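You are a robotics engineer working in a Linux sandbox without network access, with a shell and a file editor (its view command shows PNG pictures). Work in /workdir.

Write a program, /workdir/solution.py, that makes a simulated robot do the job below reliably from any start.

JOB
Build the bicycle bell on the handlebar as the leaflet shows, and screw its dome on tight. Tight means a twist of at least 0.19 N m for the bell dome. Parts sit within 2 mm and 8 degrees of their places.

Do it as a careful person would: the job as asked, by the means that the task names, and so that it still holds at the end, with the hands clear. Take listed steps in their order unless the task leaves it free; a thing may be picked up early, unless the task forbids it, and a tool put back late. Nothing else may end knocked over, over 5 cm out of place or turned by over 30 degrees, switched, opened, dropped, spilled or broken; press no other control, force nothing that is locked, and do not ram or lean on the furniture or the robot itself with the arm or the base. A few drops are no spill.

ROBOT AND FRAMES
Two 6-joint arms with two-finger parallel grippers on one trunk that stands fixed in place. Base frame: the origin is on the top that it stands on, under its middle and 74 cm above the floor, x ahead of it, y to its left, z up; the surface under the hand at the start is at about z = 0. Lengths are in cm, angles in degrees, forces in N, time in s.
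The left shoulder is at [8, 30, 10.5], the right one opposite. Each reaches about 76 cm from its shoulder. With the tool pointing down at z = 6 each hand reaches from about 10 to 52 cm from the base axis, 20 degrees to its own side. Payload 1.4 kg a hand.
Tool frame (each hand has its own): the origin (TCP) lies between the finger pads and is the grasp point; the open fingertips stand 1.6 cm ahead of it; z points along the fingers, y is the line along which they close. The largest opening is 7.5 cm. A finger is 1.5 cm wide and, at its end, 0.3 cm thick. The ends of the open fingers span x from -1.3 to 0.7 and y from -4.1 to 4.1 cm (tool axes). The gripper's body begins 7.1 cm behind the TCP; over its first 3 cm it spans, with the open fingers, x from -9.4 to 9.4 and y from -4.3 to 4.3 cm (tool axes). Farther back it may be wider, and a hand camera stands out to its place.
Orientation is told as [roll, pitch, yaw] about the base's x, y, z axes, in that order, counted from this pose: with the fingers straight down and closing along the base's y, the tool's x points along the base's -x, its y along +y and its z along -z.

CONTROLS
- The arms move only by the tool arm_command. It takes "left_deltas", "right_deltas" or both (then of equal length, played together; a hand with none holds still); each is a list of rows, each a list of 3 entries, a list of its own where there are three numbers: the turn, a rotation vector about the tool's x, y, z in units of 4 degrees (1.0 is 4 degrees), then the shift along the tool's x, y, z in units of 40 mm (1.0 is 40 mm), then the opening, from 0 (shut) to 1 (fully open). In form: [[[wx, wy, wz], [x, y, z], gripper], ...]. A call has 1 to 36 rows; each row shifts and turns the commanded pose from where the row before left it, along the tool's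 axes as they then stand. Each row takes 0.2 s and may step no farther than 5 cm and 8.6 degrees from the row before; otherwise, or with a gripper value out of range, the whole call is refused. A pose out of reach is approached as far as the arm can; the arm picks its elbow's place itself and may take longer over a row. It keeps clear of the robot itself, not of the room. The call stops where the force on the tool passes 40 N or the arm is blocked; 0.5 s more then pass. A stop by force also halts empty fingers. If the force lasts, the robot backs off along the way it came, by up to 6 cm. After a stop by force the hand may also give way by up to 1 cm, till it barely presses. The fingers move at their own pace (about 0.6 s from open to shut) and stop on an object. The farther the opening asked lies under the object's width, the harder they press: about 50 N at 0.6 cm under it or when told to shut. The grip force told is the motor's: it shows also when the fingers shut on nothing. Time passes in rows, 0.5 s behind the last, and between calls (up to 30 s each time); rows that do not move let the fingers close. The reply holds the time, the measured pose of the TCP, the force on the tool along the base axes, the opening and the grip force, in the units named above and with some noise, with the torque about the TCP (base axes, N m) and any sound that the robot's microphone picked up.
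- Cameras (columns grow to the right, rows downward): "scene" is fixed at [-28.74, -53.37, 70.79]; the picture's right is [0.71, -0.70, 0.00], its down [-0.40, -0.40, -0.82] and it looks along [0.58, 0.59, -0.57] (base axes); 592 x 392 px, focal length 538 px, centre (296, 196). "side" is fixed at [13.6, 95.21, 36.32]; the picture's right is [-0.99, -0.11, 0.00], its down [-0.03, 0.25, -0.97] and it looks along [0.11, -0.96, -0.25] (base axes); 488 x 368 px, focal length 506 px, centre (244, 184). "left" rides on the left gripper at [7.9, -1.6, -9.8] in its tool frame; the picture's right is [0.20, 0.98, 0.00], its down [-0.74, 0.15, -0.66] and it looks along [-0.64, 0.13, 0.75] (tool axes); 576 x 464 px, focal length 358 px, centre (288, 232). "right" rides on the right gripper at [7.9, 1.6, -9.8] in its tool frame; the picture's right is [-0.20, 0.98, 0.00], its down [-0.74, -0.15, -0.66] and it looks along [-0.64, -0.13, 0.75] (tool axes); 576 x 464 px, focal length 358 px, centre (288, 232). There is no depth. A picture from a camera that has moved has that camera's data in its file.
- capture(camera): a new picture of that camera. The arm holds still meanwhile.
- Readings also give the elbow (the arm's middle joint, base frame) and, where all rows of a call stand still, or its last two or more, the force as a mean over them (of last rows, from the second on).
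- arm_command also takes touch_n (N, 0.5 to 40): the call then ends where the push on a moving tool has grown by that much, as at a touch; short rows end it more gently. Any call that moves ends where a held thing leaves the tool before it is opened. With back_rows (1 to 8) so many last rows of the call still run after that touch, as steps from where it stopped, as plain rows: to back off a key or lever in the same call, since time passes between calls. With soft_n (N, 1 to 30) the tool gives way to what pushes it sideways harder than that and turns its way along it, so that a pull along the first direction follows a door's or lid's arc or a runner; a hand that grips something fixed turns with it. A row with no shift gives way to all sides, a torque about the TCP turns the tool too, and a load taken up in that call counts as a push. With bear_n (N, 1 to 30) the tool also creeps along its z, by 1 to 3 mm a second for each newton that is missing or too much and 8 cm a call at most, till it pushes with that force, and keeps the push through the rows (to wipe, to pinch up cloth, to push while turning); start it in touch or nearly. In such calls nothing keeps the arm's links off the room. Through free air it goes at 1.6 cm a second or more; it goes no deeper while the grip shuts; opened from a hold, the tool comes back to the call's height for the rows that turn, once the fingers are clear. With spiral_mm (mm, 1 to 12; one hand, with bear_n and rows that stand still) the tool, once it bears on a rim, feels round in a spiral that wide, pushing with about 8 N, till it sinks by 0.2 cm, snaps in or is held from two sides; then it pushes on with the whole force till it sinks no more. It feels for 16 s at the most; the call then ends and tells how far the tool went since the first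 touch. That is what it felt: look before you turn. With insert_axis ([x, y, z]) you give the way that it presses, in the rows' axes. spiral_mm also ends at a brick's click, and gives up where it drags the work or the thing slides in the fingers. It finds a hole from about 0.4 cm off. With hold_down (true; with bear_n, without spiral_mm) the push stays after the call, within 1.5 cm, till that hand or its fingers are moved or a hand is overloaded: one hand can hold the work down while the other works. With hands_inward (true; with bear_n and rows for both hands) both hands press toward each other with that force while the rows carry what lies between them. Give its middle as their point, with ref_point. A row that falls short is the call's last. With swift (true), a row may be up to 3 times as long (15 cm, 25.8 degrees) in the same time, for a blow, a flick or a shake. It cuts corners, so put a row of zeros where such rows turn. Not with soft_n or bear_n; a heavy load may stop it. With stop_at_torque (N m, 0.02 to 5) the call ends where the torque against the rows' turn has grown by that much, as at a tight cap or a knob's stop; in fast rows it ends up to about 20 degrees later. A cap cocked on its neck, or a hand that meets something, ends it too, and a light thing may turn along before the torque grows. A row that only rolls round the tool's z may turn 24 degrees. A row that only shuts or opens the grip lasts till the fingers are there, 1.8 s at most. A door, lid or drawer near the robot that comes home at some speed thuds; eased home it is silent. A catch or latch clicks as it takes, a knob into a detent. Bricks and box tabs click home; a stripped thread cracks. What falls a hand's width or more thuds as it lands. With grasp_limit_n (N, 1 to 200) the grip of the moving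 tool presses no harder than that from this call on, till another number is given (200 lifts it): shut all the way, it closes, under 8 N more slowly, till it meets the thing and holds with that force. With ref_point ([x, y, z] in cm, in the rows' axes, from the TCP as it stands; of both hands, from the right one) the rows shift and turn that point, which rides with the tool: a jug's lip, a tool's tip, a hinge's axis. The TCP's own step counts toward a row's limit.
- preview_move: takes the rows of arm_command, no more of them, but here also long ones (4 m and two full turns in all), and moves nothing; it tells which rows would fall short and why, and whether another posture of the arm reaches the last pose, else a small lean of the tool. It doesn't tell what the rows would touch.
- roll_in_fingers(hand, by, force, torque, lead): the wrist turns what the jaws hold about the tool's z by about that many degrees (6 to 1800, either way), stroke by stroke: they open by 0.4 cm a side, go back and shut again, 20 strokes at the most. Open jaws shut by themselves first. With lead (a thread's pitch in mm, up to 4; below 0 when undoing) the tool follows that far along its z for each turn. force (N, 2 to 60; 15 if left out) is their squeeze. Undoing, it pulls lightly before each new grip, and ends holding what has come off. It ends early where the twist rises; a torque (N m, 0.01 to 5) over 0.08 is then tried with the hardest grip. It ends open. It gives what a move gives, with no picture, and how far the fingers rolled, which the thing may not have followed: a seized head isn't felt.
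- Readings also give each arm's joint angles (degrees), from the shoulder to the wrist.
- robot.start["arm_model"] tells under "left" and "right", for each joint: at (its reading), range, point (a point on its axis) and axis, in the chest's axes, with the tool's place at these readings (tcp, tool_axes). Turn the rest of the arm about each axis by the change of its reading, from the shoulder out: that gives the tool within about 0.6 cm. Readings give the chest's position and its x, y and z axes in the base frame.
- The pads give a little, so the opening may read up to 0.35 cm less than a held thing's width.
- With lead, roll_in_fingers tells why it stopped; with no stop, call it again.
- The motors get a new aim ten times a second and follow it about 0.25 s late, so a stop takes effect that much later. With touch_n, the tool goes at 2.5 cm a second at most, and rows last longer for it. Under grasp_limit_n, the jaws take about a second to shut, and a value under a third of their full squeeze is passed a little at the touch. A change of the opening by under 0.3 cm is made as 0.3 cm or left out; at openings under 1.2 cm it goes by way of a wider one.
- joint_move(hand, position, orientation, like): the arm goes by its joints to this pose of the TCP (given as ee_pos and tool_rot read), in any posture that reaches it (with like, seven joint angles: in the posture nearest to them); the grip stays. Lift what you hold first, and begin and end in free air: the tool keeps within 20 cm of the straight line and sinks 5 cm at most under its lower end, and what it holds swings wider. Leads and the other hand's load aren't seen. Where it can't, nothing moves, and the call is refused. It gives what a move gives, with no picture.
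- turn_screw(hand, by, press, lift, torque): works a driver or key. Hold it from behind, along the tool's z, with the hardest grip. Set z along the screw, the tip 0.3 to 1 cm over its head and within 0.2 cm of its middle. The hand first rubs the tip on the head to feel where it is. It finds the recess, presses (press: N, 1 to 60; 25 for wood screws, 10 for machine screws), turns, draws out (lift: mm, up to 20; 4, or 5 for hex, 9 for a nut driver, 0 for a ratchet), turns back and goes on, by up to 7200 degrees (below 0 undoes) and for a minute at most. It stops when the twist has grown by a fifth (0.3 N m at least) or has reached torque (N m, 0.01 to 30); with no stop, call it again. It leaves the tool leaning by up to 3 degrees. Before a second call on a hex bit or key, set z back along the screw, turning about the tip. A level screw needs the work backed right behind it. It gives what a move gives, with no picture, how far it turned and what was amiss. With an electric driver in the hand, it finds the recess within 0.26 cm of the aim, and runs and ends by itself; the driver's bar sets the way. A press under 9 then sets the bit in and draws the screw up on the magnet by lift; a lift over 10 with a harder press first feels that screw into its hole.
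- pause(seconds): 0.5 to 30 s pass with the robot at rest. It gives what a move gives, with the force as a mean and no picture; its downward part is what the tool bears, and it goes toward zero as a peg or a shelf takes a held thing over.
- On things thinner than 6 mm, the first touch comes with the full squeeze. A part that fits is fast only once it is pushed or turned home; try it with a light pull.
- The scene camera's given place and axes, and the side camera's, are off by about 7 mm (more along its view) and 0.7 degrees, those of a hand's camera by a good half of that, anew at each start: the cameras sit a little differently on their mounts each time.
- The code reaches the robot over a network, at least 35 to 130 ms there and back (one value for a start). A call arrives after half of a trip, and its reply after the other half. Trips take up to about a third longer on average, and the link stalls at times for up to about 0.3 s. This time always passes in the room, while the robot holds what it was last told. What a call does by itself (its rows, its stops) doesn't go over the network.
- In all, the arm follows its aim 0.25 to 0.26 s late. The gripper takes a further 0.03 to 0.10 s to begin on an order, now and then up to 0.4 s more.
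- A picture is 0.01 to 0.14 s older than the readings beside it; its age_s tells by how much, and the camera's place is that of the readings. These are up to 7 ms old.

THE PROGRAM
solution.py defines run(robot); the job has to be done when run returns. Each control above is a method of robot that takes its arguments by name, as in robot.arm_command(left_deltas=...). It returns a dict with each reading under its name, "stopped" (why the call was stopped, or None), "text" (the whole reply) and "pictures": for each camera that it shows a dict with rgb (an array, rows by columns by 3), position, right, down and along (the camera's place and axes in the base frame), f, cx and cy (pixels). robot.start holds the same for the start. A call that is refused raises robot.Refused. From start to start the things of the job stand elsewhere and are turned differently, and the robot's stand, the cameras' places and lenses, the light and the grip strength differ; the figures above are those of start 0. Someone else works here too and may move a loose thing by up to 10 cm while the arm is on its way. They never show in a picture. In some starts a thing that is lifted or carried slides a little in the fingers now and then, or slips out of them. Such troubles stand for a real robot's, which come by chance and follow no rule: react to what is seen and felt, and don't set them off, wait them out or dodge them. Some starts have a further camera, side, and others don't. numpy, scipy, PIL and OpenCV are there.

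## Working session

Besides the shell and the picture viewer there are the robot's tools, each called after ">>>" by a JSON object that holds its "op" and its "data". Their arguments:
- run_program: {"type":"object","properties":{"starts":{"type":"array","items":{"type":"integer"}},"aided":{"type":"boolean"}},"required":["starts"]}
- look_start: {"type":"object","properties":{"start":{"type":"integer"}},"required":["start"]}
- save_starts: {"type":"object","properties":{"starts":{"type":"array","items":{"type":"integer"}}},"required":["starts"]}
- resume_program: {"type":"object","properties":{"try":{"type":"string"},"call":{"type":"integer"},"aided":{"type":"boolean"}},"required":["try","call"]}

Start 0 reads:
time_s: 0.0
left_ee_pos: [39.84, 29.61, 11.54]
left_tool_rot: [-0.5, 0.3, -0.2]
left_force: [-0.3, -0.2, 0.3]
left_wrist_torque: [-0.03, -0.01, 0.0]
left_gripper_width: 7.49
left_finger_force: 0.1
left_joint angles: [0.4, 25.0, 0.0, 76.2, 79.1, 89.5, 0.2]
left_elbow: [19.19, 29.91, 34.41]
right_ee_pos: [39.86, -29.63, 11.88]
right_tool_rot: [0.4, 1.6, 0.0]
right_force: [-0.4, -1.2, -0.6]
right_wrist_torque: [-0.01, -0.04, -0.01]
right_gripper_width: 7.49
right_finger_force: 0.1
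right_joint angles: [0.4, 26.5, 0.0, 73.4, 81.7, 89.6, 0.5]
right_elbow: [19.79, -29.91, 34.1]
chest position: [-0.01, -0.01, 10.5]
chest axes: [[1.0, 0.0, 0.0], [0.0, 1.0, 0.0], [0.0, 0.0, 1.0]]
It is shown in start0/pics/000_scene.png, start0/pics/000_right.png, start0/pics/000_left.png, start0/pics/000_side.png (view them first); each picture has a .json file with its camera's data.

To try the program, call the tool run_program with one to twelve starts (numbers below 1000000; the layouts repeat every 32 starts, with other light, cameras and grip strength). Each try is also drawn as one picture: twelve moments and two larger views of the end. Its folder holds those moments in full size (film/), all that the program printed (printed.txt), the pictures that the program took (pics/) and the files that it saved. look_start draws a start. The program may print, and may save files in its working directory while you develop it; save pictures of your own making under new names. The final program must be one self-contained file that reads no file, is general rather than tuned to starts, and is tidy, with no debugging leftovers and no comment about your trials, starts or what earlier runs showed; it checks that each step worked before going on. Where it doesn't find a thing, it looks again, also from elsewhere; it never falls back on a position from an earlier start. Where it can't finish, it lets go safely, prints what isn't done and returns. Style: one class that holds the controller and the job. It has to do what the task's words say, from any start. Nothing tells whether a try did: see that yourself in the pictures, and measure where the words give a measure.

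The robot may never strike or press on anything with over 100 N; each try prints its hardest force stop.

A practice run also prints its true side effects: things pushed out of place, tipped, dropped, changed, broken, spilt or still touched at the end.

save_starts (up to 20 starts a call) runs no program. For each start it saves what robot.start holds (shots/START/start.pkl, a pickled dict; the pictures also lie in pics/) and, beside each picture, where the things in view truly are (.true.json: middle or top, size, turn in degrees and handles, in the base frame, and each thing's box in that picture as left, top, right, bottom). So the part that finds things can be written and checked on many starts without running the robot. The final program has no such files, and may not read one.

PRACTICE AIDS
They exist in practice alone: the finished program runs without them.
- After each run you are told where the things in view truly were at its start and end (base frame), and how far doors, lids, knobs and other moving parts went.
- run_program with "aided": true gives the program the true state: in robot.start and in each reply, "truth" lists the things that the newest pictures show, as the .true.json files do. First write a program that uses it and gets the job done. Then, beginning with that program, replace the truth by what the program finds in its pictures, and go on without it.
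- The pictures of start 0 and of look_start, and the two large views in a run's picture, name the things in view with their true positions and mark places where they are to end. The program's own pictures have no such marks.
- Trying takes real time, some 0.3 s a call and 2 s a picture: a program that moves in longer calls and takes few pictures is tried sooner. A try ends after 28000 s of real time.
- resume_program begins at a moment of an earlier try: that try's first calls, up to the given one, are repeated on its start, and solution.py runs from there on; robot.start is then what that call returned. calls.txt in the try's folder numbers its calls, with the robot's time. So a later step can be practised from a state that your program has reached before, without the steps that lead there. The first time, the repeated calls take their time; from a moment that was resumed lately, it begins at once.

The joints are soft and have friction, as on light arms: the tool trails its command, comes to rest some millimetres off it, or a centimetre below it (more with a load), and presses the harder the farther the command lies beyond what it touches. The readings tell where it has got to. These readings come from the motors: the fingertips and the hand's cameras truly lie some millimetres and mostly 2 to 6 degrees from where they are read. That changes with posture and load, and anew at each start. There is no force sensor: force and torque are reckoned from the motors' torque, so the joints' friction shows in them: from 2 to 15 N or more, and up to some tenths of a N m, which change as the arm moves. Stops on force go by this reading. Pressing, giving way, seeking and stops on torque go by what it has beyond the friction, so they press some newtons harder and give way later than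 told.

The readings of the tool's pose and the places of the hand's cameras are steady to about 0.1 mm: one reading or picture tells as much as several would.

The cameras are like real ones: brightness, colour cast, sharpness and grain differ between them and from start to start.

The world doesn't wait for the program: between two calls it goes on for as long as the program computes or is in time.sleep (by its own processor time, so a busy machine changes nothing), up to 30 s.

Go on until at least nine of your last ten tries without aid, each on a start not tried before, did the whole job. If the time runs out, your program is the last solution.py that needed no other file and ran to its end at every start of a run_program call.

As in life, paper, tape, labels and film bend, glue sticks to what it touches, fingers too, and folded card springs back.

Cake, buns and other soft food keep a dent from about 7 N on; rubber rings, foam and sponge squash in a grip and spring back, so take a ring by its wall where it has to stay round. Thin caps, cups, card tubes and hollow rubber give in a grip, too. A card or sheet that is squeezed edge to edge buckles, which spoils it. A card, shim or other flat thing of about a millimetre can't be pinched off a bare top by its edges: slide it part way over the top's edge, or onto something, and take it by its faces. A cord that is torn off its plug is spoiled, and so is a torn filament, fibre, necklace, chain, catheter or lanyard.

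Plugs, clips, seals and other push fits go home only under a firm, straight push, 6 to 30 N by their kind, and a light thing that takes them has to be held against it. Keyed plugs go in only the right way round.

```bash
cd /workdir; ls -laR . | head -50; for f in start0/pics/*.json; do echo $f; cat $f; echo; done; nproc; python3 -V; python3 -c "import numpy,scipy,cv2,PIL;print(numpy.__version__,scipy.__version__,cv2.__version__,PIL.__version__)"
```

```text
.:
total 16
drwxr-xr-x  4 agent agent 4096 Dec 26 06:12 .
drwxr-xr-x 22 root  root  4096 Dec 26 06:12 ..
drwxr-xr-x  2 agent agent 4096 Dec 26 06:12 pics
drwxr-xr-x  3 agent agent 4096 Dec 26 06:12 start0

./pics:
total 8
drwxr-xr-x 2 agent agent 4096 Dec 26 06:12 .
drwxr-xr-x 4 agent agent 4096 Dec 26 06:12 ..

./start0:
total 12
drwxr-xr-x 3 agent agent 4096 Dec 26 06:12 .
drwxr-xr-x 4 agent agent 4096 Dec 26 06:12 ..
drwxr-xr-x 2 agent agent 4096 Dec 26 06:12 pics

./start0/pics:
total 1388
drwxr-xr-x 2 agent agent   4096 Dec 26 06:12 .
drwxr-xr-x 3 agent agent   4096 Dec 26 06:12 ..
-rw-r--r-- 1 agent agent    195 Jan  1  1970 000_left.json
-rw-r--r-- 1 agent agent 354299 Jan  1  1970 000_left.png
-rw-r--r-- 1 agent agent    195 Jan  1  1970 000_right.json
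-rw-r--r-- 1 agent agent 350941 Jan  1  1970 000_right.png
-rw-r--r-- 1 agent agent    196 Jan  1  1970 000_scene.json
-rw-r--r-- 1 agent agent 375147 Jan  1  1970 000_scene.png
-rw-r--r-- 1 agent agent    195 Jan  1  1970 000_side.json
-rw-r--r-- 1 agent agent 309118 Jan  1  1970 000_side.png
start0/pics/000_left.json
{"position": [32.06, 28.02, 21.39], "right": [-0.2001, 0.9798, -0.0079], "down": [0.742, 0.1568, 0.6518], "along": [0.6398, 0.1246, -0.7584], "f": 358.3, "cx": 288.0, "cy": 232.0, "age_s": 0.018}
start0/pics/000_right.json
{"position": [32.24, -28.05, 21.89], "right": [0.203, 0.9792, 0.0008], "down": [0.7565, -0.1574, 0.6347], "along": [0.6217, -0.1283, -0.7727], "f": 358.3, "cx": 288.0, "cy": 232.0, "age_s": 0.02}
start0/pics/000_scene.json
{"position": [-28.74, -53.37, 70.79], "right": [0.7098, -0.7044, 0.0], "down": [-0.3982, -0.4013, -0.8248], "along": [0.581, 0.5855, -0.5654], "f": 538.5, "cx": 296.0, "cy": 196.0, "age_s": 0.019}
start0/pics/000_side.json
{"position": [13.6, 95.21, 36.32], "right": [-0.9939, -0.1104, 0.0], "down": [-0.0279, 0.2509, -0.9676], "along": [0.1069, -0.9617, -0.2525], "f": 505.5, "cx": 244.0, "cy": 184.0, "age_s": 0.022}
2
Python 3.13.15
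2.3.5 1.16.1 4.12.0 12.3.0
```

View /workdir/start0/pics/000_scene.png

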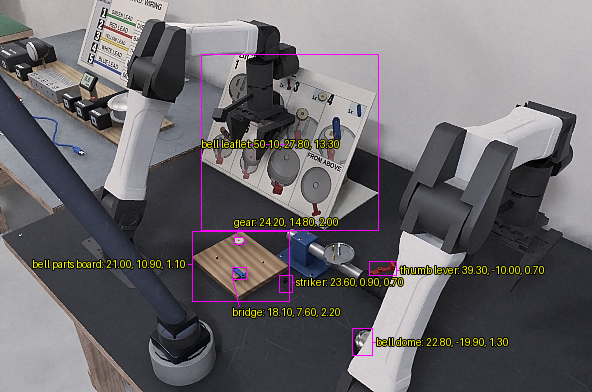

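View /workdir/start0/pics/000_right.png

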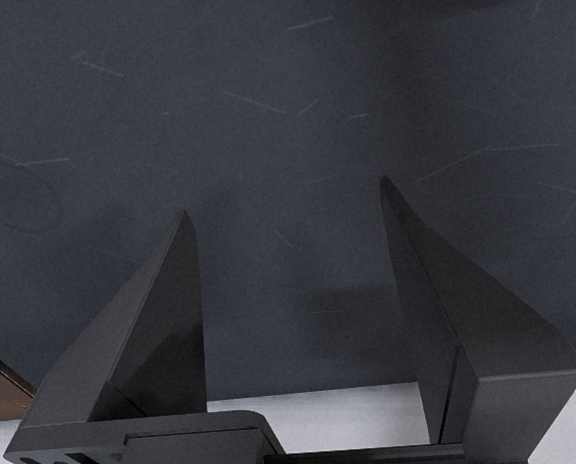

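View /workdir/start0/pics/000_left.png

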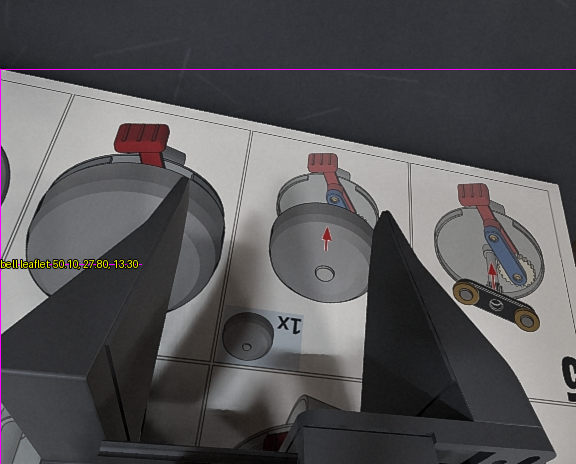

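View /workdir/start0/pics/000_side.png

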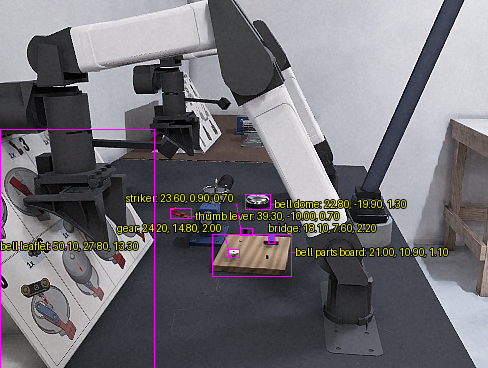

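>>> {"op": "save_starts", "data": {"starts": [0,1,2,3,4,5,6,7,8,9,10,11,12,13,14,15]}}

```text
shots/0: start.pkl, pics/000_scene.true.json, pics/000_right.true.json, pics/000_left.true.json, pics/000_side.true.json
shots/1: start.pkl, pics/000_scene.true.json, pics/000_right.true.json, pics/000_left.true.json, pics/000_side.true.json
shots/2: start.pkl, pics/000_scene.true.json, pics/000_right.true.json, pics/000_left.true.json, pics/000_side.true.json
shots/3: start.pkl, pics/000_scene.true.json, pics/000_right.true.json, pics/000_left.true.json, pics/000_side.true.json
shots/4: start.pkl, pics/000_scene.true.json, pics/000_right.true.json, pics/000_left.true.json, pics/000_side.true.json
shots/5: start.pkl, pics/000_scene.true.json, pics/000_right.true.json, pics/000_left.true.json, pics/000_side.true.json
shots/6: start.pkl, pics/000_scene.true.json, pics/000_right.true.json, pics/000_left.true.json, pics/000_side.true.json
shots/7: start.pkl, pics/000_scene.true.json, pics/000_right.true.json, pics/000_left.true.json, pics/000_side.true.json
shots/8: start.pkl, pics/000_scene.true.json, pics/000_right.true.json, pics/000_left.true.json, pics/000_side.true.json
shots/9: start.pkl, pics/000_scene.true.json, pics/000_right.true.json, pics/000_left.true.json, pics/000_side.true.json
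shots/10: start.pkl, pics/000_scene.true.json, pics/000_right.true.json, pics/000_left.true.json, pics/000_side.true.json
shots/11: start.pkl, pics/000_scene.true.json, pics/000_right.true.json, pics/000_left.true.json, pics/000_side.true.json
shots/12: start.pkl, pics/000_scene.true.json, pics/000_right.true.json, pics/000_left.true.json, pics/000_side.true.json
shots/13: start.pkl, pics/000_scene.true.json, pics/000_right.true.json, pics/000_left.true.json, pics/000_side.true.json
shots/14: start.pkl, pics/000_scene.true.json, pics/000_right.true.json, pics/000_left.true.json, pics/000_side.true.json
shots/15: start.pkl, pics/000_scene.true.json, pics/000_right.true.json, pics/000_left.true.json, pics/000_side.true.json
```

>>> {"op": "look_start", "data": {"start": 1}}

```text
time_s: 0.0
left_ee_pos: [39.87, 29.65, 11.22]
left_tool_rot: [-0.3, 0.8, 0.0]
left_force: [-0.8, -0.1, -0.2]
left_wrist_torque: [-0.01, -0.02, 0.0]
left_gripper_width: 7.49
left_finger_force: 0.0
left_joint angles: [0.4, 25.5, 0.0, 76.2, 79.0, 89.7, 0.4]
left_elbow: [19.38, 29.9, 34.31]
right_ee_pos: [39.87, -29.63, 11.88]
right_tool_rot: [0.3, 1.7, -0.1]
right_force: [-0.4, 0.2, -0.1]
right_wrist_torque: [-0.02, 0.01, 0.01]
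right_gripper_width: 7.49
right_finger_force: 0.1
right_joint angles: [0.4, 26.5, 0.0, 73.5, 81.7, 89.7, 0.5]
right_elbow: [19.8, -29.93, 34.1]
chest position: [0.02, -0.01, 10.49]
chest axes: [[1.0, 0.0, 0.0], [0.0, 1.0, 0.0], [0.0, 0.0, 1.0]]
pictures: runs/002_start1/pics/000_scene.png, runs/002_start1/pics/000_right.png, runs/002_start1/pics/000_left.png, runs/002_start1/pics/000_side.png
```

```bash
cd /workdir; ls shots/0 shots/0/pics; cat shots/0/pics/000_scene.true.json; echo; python3 - <<'E'
import pickle
s=pickle.load(open('shots/0/start.pkl','rb'))
for k,v in s.items():
    if k=='pictures':
        for c,p in v.items(): print(c,{a:(b if a!='rgb' else b.shape) for a,b in p.items()})
    else: print(k,repr(v))
E
```

```text
shots/0:
pics
start.pkl

shots/0/pics:
000_left.json
000_left.png
000_left.true.json
000_right.json
000_right.png
000_right.true.json
000_scene.json
000_scene.png
000_scene.true.json
000_side.json
000_side.png
000_side.true.json
{"time_s": 0.0, "things": [{"name": "thumb lever", "centre": [39.3, -10.0, 0.7], "size": [4.2, 4.7, 1.4], "yaw": 24.0, "tilt": 0, "foot_top_z": [0.0, 1.4], "box": [369, 261, 396, 275]}, {"name": "gear", "centre": [24.2, 14.8, 2.0], "size": [1.9, 1.9, 0.8], "yaw": -93.0, "tilt": 0, "foot_top_z": [1.6, 2.4], "box": [234, 237, 244, 244]}, {"name": "bridge", "centre": [18.1, 7.6, 2.2], "size": [3.5, 0.9, 0.5], "yaw": -93.0, "tilt": 0, "foot_top_z": [2.0, 2.5], "box": [232, 267, 246, 279]}, {"name": "striker", "centre": [23.6, 0.9, 0.7], "size": [4.3, 1.2, 1.4], "yaw": -114.0, "tilt": 180, "foot_top_z": [0.0, 1.4], "box": [279, 275, 292, 292]}, {"name": "bell dome", "centre": [22.8, -19.9, 1.3], "size": [5.8, 5.7, 2.6], "yaw": 95.0, "tilt": 0, "foot_top_z": [0.0, 2.6], "box": [352, 328, 372, 355]}, {"name": "bell leaflet",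 "centre": [50.1, 27.8, 13.3], "size": [42.0, 19.3, 26.5], "yaw": -89.0, "tilt": 0, "foot_top_z": [0.0, 26.5], "box": [201, 54, 378, 230]}, {"name": "bell parts board", "centre": [21.0, 10.9, 1.1], "size": [15.0, 12.4, 2.1], "yaw": -93.0, "tilt": 0, "foot_top_z": [0.0, 2.1], "box": [192, 231, 289, 301]}]}
stopped None
text 'time_s: 0.0\nleft_ee_pos: [39.84, 29.61, 11.54]\nleft_tool_rot: [-0.5, 0.3, -0.2]\nleft_force: [-0.3, -0.2, 0.3]\nleft_wrist_torque: [-0.03, -0.01, 0.0]\nleft_gripper_width: 7.49\nleft_finger_force: 0.1\nleft_joint angles: [0.4, 25.0, 0.0, 76.2, 79.1, 89.5, 0.2]\nleft_elbow: [19.19, 29.91, 34.41]\nright_ee_pos: [39.86, -29.63, 11.88]\nright_tool_rot: [0.4, 1.6, 0.0]\nright_force: [-0.4, -1.2, -0.6]\nright_wrist_torque: [-0.01, -0.04, -0.01]\nright_gripper_width: 7.49\nright_finger_force: 0.1\nright_joint angles: [0.4, 26.5, 0.0, 73.4, 81.7, 89.6, 0.5]\nright_elbow: [19.79, -29.91, 34.1]\nchest position: [-0.01, -0.01, 10.5]\nchest axes: [[1.0, 0.0, 0.0], [0.0, 1.0, 0.0], [0.0, 0.0, 1.0]]'
time_s 0.0
left_ee_pos [39.84, 29.61, 11.54]
left_tool_rot [-0.5, 0.3, -0.2]
left_force [-0.3, -0.2, 0.3]
left_wrist_torque [-0.03, -0.01, 0.0]
left_gripper_width 7.49
left_finger_force 0.1
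left_joint angles [0.4, 25.0, 0.0, 76.2, 79.1, 89.5, 0.2]
left_elbow [19.19, 29.91, 34.41]
right_ee_pos [39.86, -29.63, 11.88]
right_tool_rot [0.4, 1.6, 0.0]
right_force [-0.4, -1.2, -0.6]
right_wrist_torque [-0.01, -0.04, -0.01]
right_gripper_width 7.49
right_finger_force 0.1
right_joint angles [0.4, 26.5, 0.0, 73.4, 81.7, 89.6, 0.5]
right_elbow [19.79, -29.91, 34.1]
chest position [-0.01, -0.01, 10.5]
chest axes [[1.0, 0.0, 0.0], [0.0, 1.0, 0.0], [0.0, 0.0, 1.0]]
scene {'position': array([-28.74, -53.37,  70.79]), 'right': array([ 0.7098, -0.7044,  0.    ]), 'down': array([-0.3982, -0.4013, -0.8248]), 'along': array([ 0.581 ,  0.5855, -0.5654]), 'f': 538.5, 'cx': 296.0, 'cy': 196.0, 'age_s': 0.019, 'rgb': (392, 592, 3)}
right {'position': array([ 32.24, -28.05,  21.89]), 'right': array([2.030e-01, 9.792e-01, 8.000e-04]), 'down': array([ 0.7565, -0.1574,  0.6347]), 'along': array([ 0.6217, -0.1283, -0.7727]), 'f': 358.3, 'cx': 288.0, 'cy': 232.0, 'age_s': 0.02, 'rgb': (464, 576, 3)}
left {'position': array([32.06, 28.02, 21.39]), 'right': array([-0.2001,  0.9798, -0.0079]), 'down': array([0.742 , 0.1568, 0.6518]), 'along': array([ 0.6398,  0.1246, -0.7584]), 'f': 358.3, 'cx': 288.0, 'cy': 232.0, 'age_s': 0.018, 'rgb': (464, 576, 3)}
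side {'position': array([13.6 , 95.21, 36.32]), 'right': array([-0.9939, -0.1104,  0.    ]), 'down': array([-0.0279,  0.2509, -0.9676]), 'along': array([ 0.1069, -0.9617, -0.2525]), 'f': 505.5, 'cx': 244.0, 'cy': 184.0, 'age_s': 0.022, 'rgb': (368, 488, 3)}
arm_model {'left': {'at': [0.38, 25.02, 0.0, 76.17, 79.11, 89.47, 0.17], 'range': [[-148.0, 173.0], [-88.0, 118.0], [0.0, 0.0], [2.0, 175.0], [-88.0, 88.0], [2.0, 178.0], [-118.0, 118.0]], 'point': [[6.0, 30.0, -4.09], [8.0, 29.98, 0.0], [8.0, 29.98, 0.0], [19.17, 29.91, 23.93], [44.36, 29.74, 25.06], [48.27, 29.72, 17.63], [44.31, 29.71, 14.13]], 'axis': [[0.0, 0.0, -1.0], [0.0067, 1.0, 0.0], [0.0, 0.0, 0.0], [0.0067, 1.0, 0.0], [0.0067, 1.0, 0.0], [1.0, -0.0067, -0.0053], [0.0054, 0.0093, 0.9999]], 'slides': [False, False, False, False, False, False, False], 'tcp': [39.83, 29.61, 1.05], 'tool_axes': [[-1.0, 0.0037, 0.0054], [0.0036, 1.0, -0.0093], [-0.0054, -0.0093, -0.9999]]}, 'right': {'at': [0.4, 26.54, 0.0, 73.44, 81.65, 89.62, 0.45], 'range': [[-148.0, 173.0], [-88.0, 118.0], [0.0, 0.0], [2.0, 175.0], [-88.0, 88.0], [2.0, 178.0], [-118.0, 118.0]], 'point': [[6.0, -30.0, -4.09], [8.0, -29.98, 0.0], [8.0, -29.98, 0.0], [19.8, -29.9, 23.62], [44.97, -29.72, 25.28], [48.7, -29.7, 17.77], [44.65, -29.71, 14.36]], 'axis': [[0.0, 0.0, 1.0], [-0.007, 1.0, 0.0], [0.0, 0.0, 0.0], [-0.007, 1.0, 0.0], [-0.007, 1.0, 0.0], [-0.9996, -0.007, 0.0286], [-0.0286, 0.0064, -0.9996]], 'slides': [False, False, False, False, False, False, False], 'tcp': [39.88, -29.62, 1.39], 'tool_axes': [[-0.9996, 0.0009, 0.0286], [0.001, 1.0, 0.0063], [-0.0286, 0.0064, -0.9996]]}}
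```

```bash
cd /workdir; mkdir -p v; python3 - <<'E'
import pickle,numpy as np,cv2
for b in range(4):
    ims=[]
    for i in range(b*4,b*4+4):
        s=pickle.load(open(f'shots/{i}/start.pkl','rb'))
        im=s['pictures']['scene']['rgb'][:,:,::-1].copy()
        im=cv2.resize(im,None,fx=1.5,fy=1.5,interpolation=cv2.INTER_CUBIC)
        cv2.putText(im,str(i),(10,30),0,1,(0,255,255),2)
        ims.append(im)
        print(i,list(s['pictures']),s['pictures']['scene']['position'],s['pictures']['scene']['rgb'].shape,s['pictures']['scene']['f'],s['pictures']['left']['f'])
    cv2.imwrite(f'v/scene{b}.png',np.vstack([np.hstack(ims[:2]),np.hstack(ims[2:])]))
E
```

```text
0 ['scene', 'right', 'left', 'side'] [-28.74 -53.37  70.79] (392, 592, 3) 538.5 358.3
1 ['scene', 'right', 'left', 'side'] [-11.35 -54.22  81.5 ] (392, 592, 3) 467.9 358.3
2 ['scene', 'right', 'left', 'side'] [-18.48  42.8   86.31] (392, 592, 3) 538.5 358.3
3 ['scene', 'right', 'left', 'side'] [-36.98  35.6   71.8 ] (392, 592, 3) 521.7 358.3
4 ['scene', 'right', 'left', 'side'] [-13.73  77.27 117.55] (392, 592, 3) 538.5 358.3
5 ['scene', 'right', 'left', 'side'] [-33.23 -55.56  66.44] (392, 592, 3) 523.6 358.3
6 ['scene', 'right', 'left', 'side'] [-37.6   82.71  92.92] (392, 592, 3) 538.5 358.3
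7 ['scene', 'right', 'left', 'side'] [-26.28  40.42  85.35] (392, 592, 3) 538.5 358.3
8 ['scene', 'right', 'left', 'side'] [-58.4  -96.02 125.35] (392, 592, 3) 538.5 358.3
9 ['scene', 'right', 'left', 'side'] [-29.22  27.67  79.51] (392, 592, 3) 429.5 358.3
10 ['scene', 'right', 'left', 'side'] [-22.06 -51.15  84.24] (392, 592, 3) 538.5 358.3
11 ['scene', 'right', 'left', 'side'] [-14.73 -39.91  85.21] (392, 592, 3) 538.5 358.3
12 ['scene', 'right', 'left', 'side'] [-16.04 -36.78  95.58] (392, 592, 3) 519.3 358.3
13 ['scene', 'right', 'left', 'side'] [65.2  86.82 68.41] (392, 592, 3) 469.0 358.3
14 ['scene', 'right', 'left', 'side'] [  2.86 -46.64  86.89] (392, 592, 3) 538.5 358.3
15 ['scene', 'right', 'left', 'side'] [ -9.19 -39.31  89.03] (392, 592, 3) 538.5 358.3
```

View /workdir/v/scene0.png

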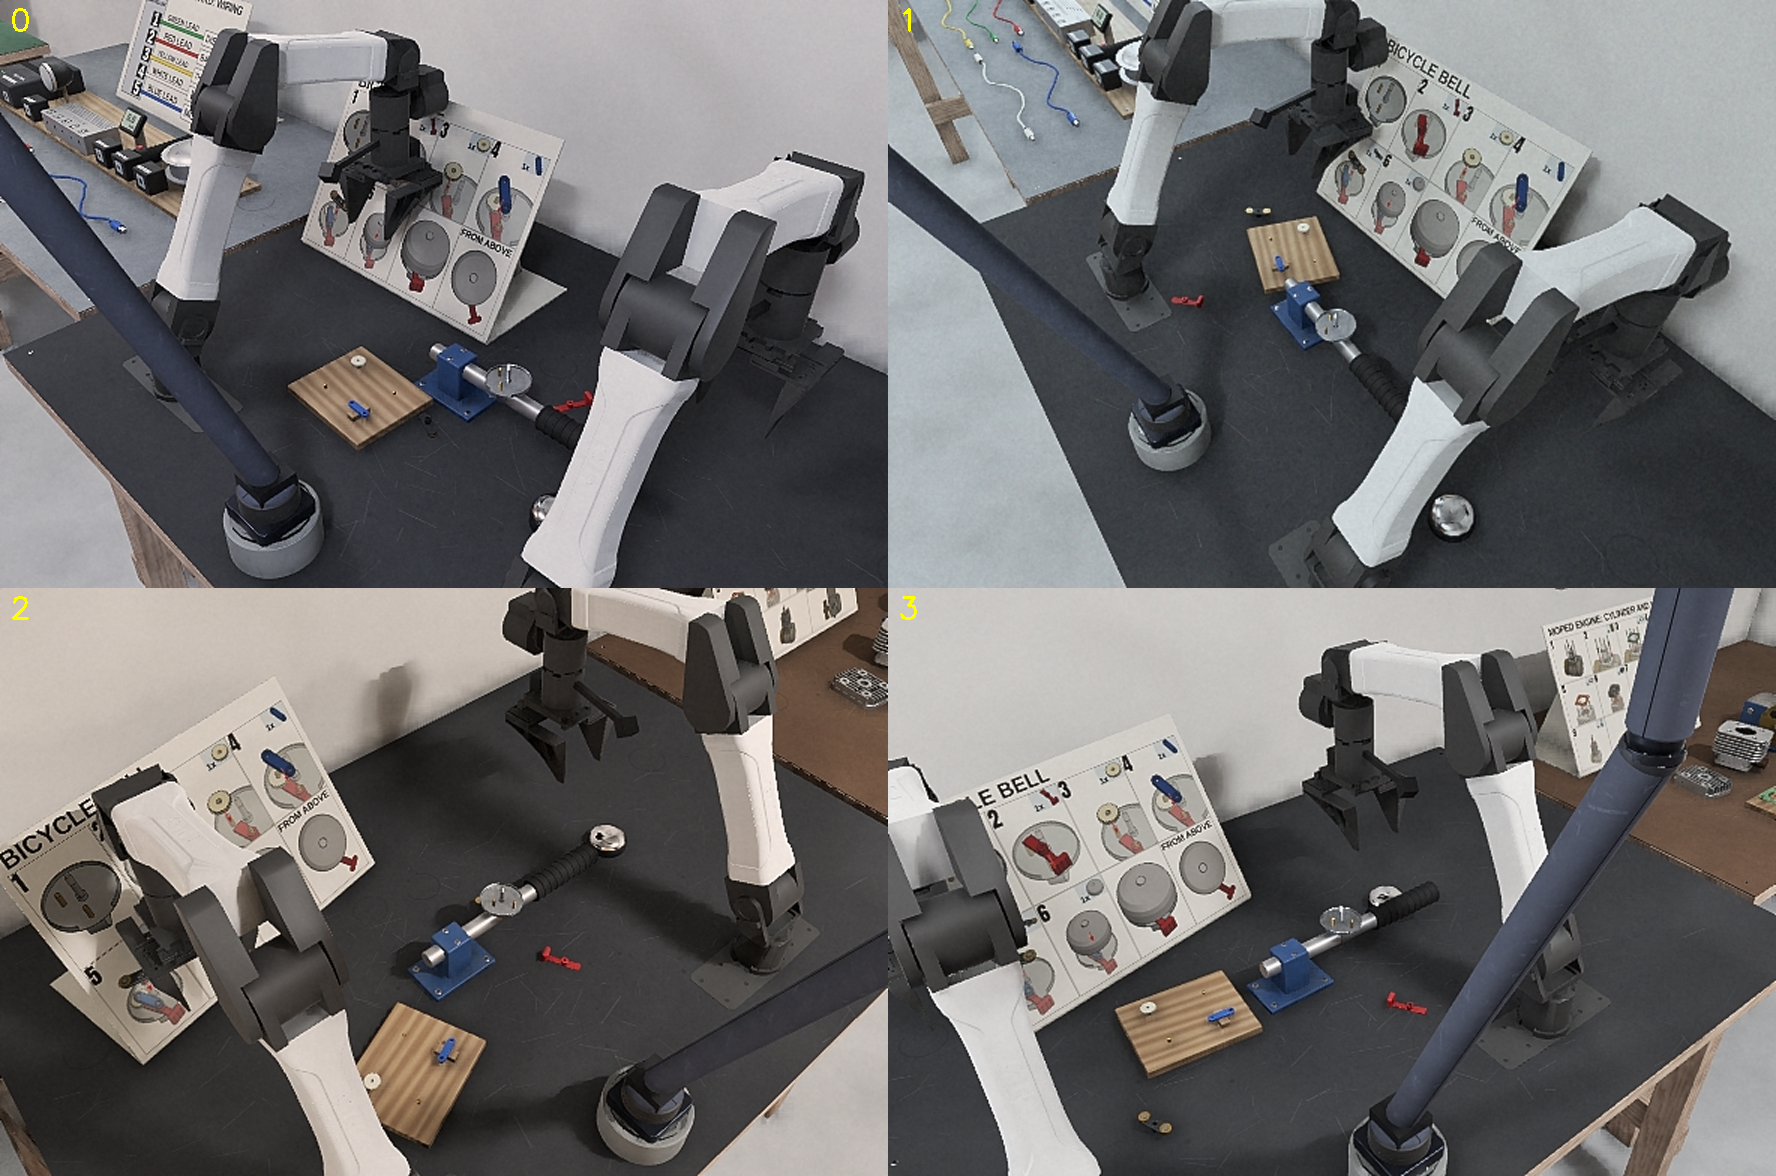

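View /workdir/v/scene1.png

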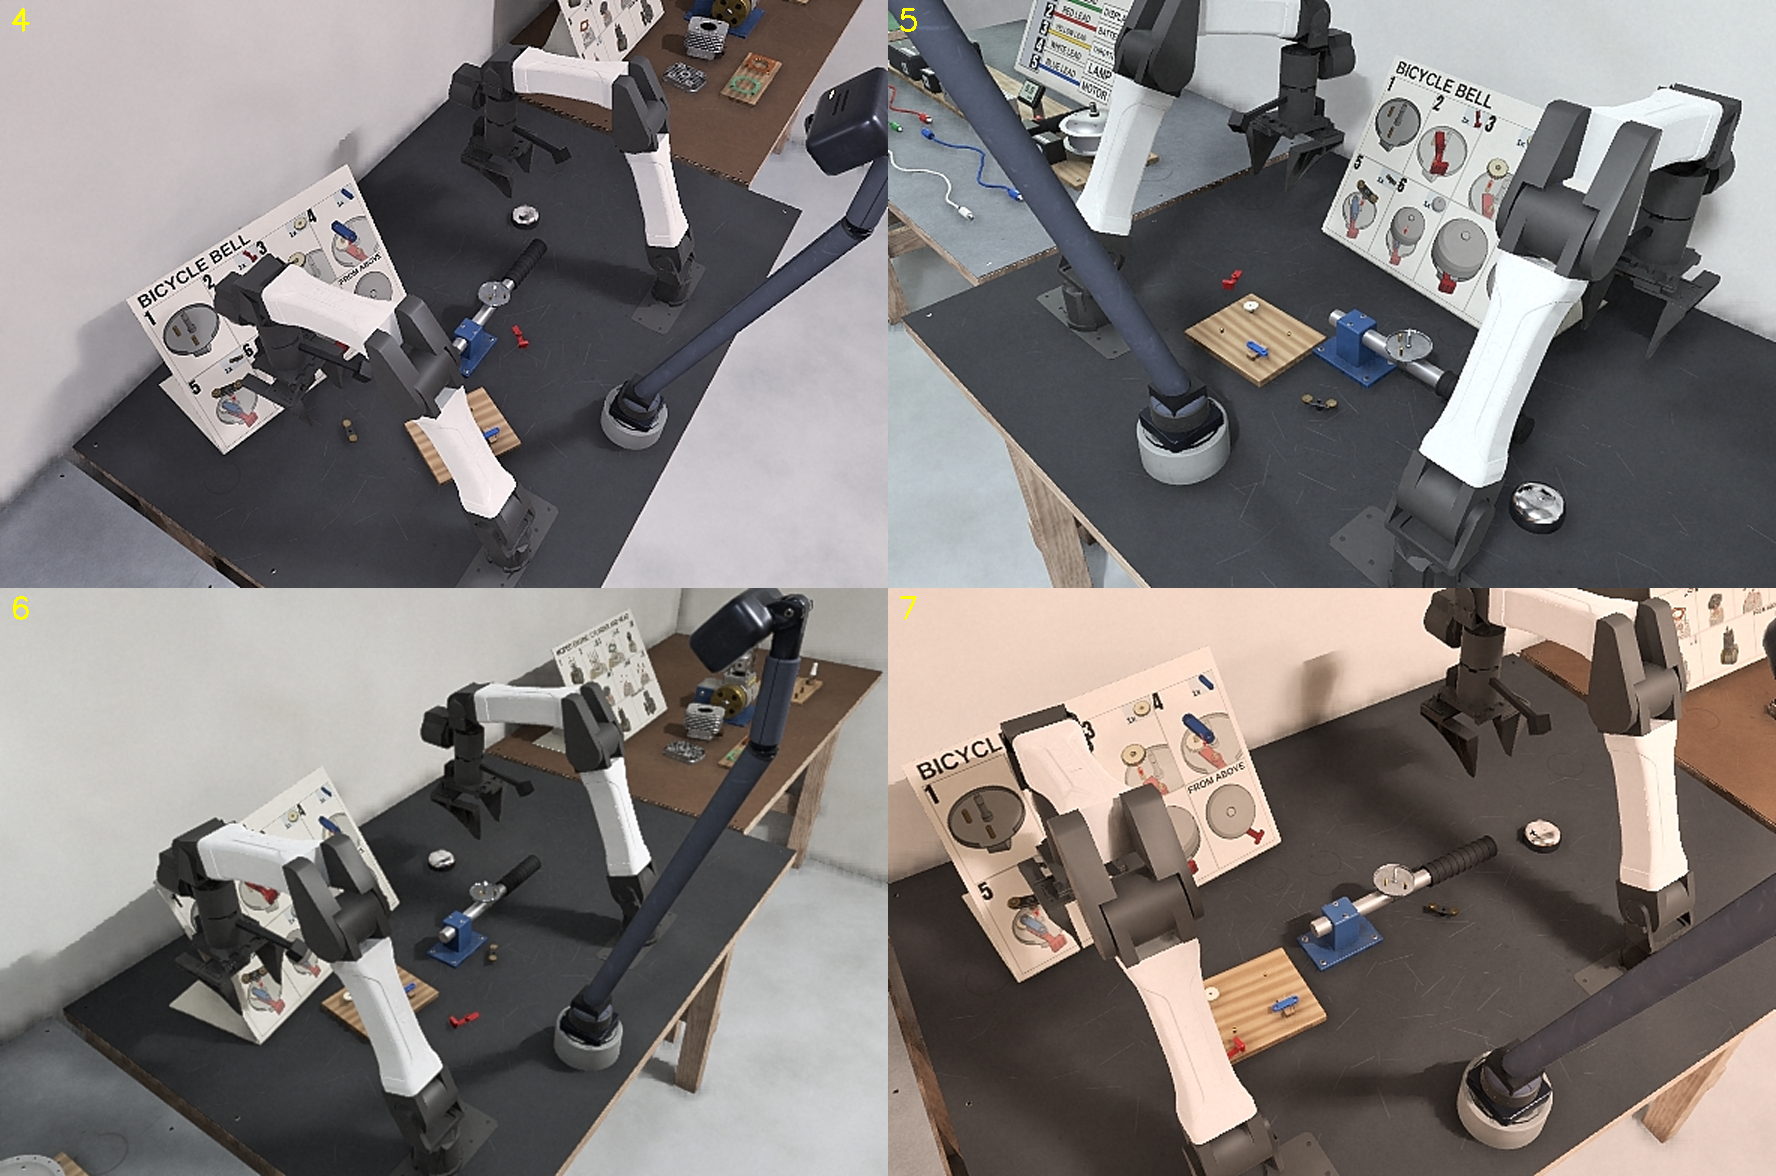

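>>> {"op": "save_starts", "data": {"starts": [16,17,18,19,20,21,22,23,24,25,26,27,28,29,30,31]}}

```text
shots/16: start.pkl, pics/000_scene.true.json, pics/000_right.true.json, pics/000_left.true.json, pics/000_side.true.json
shots/17: start.pkl, pics/000_scene.true.json, pics/000_right.true.json, pics/000_left.true.json, pics/000_side.true.json
shots/18: start.pkl, pics/000_scene.true.json, pics/000_right.true.json, pics/000_left.true.json, pics/000_side.true.json
shots/19: start.pkl, pics/000_scene.true.json, pics/000_right.true.json, pics/000_left.true.json, pics/000_side.true.json
shots/20: start.pkl, pics/000_scene.true.json, pics/000_right.true.json, pics/000_left.true.json, pics/000_side.true.json
shots/21: start.pkl, pics/000_scene.true.json, pics/000_right.true.json, pics/000_left.true.json, pics/000_side.true.json
shots/22: start.pkl, pics/000_scene.true.json, pics/000_right.true.json, pics/000_left.true.json, pics/000_side.true.json
shots/23: start.pkl, pics/000_scene.true.json, pics/000_right.true.json, pics/000_left.true.json, pics/000_side.true.json
shots/24: start.pkl, pics/000_scene.true.json, pics/000_right.true.json, pics/000_left.true.json, pics/000_side.true.json
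shots/25: start.pkl, pics/000_scene.true.json, pics/000_right.true.json, pics/000_left.true.json, pics/000_side.true.json
shots/26: start.pkl, pics/000_scene.true.json, pics/000_right.true.json, pics/000_left.true.json, pics/000_side.true.json
shots/27: start.pkl, pics/000_scene.true.json, pics/000_right.true.json, pics/000_left.true.json, pics/000_side.true.json
shots/28: start.pkl, pics/000_scene.true.json, pics/000_right.true.json, pics/000_left.true.json, pics/000_side.true.json
shots/29: start.pkl, pics/000_scene.true.json, pics/000_right.true.json, pics/000_left.true.json, pics/000_side.true.json
shots/30: start.pkl, pics/000_scene.true.json, pics/000_right.true.json, pics/000_left.true.json, pics/000_side.true.json
shots/31: start.pkl, pics/000_scene.true.json, pics/000_right.true.json, pics/000_left.true.json, pics/000_side.true.json
```

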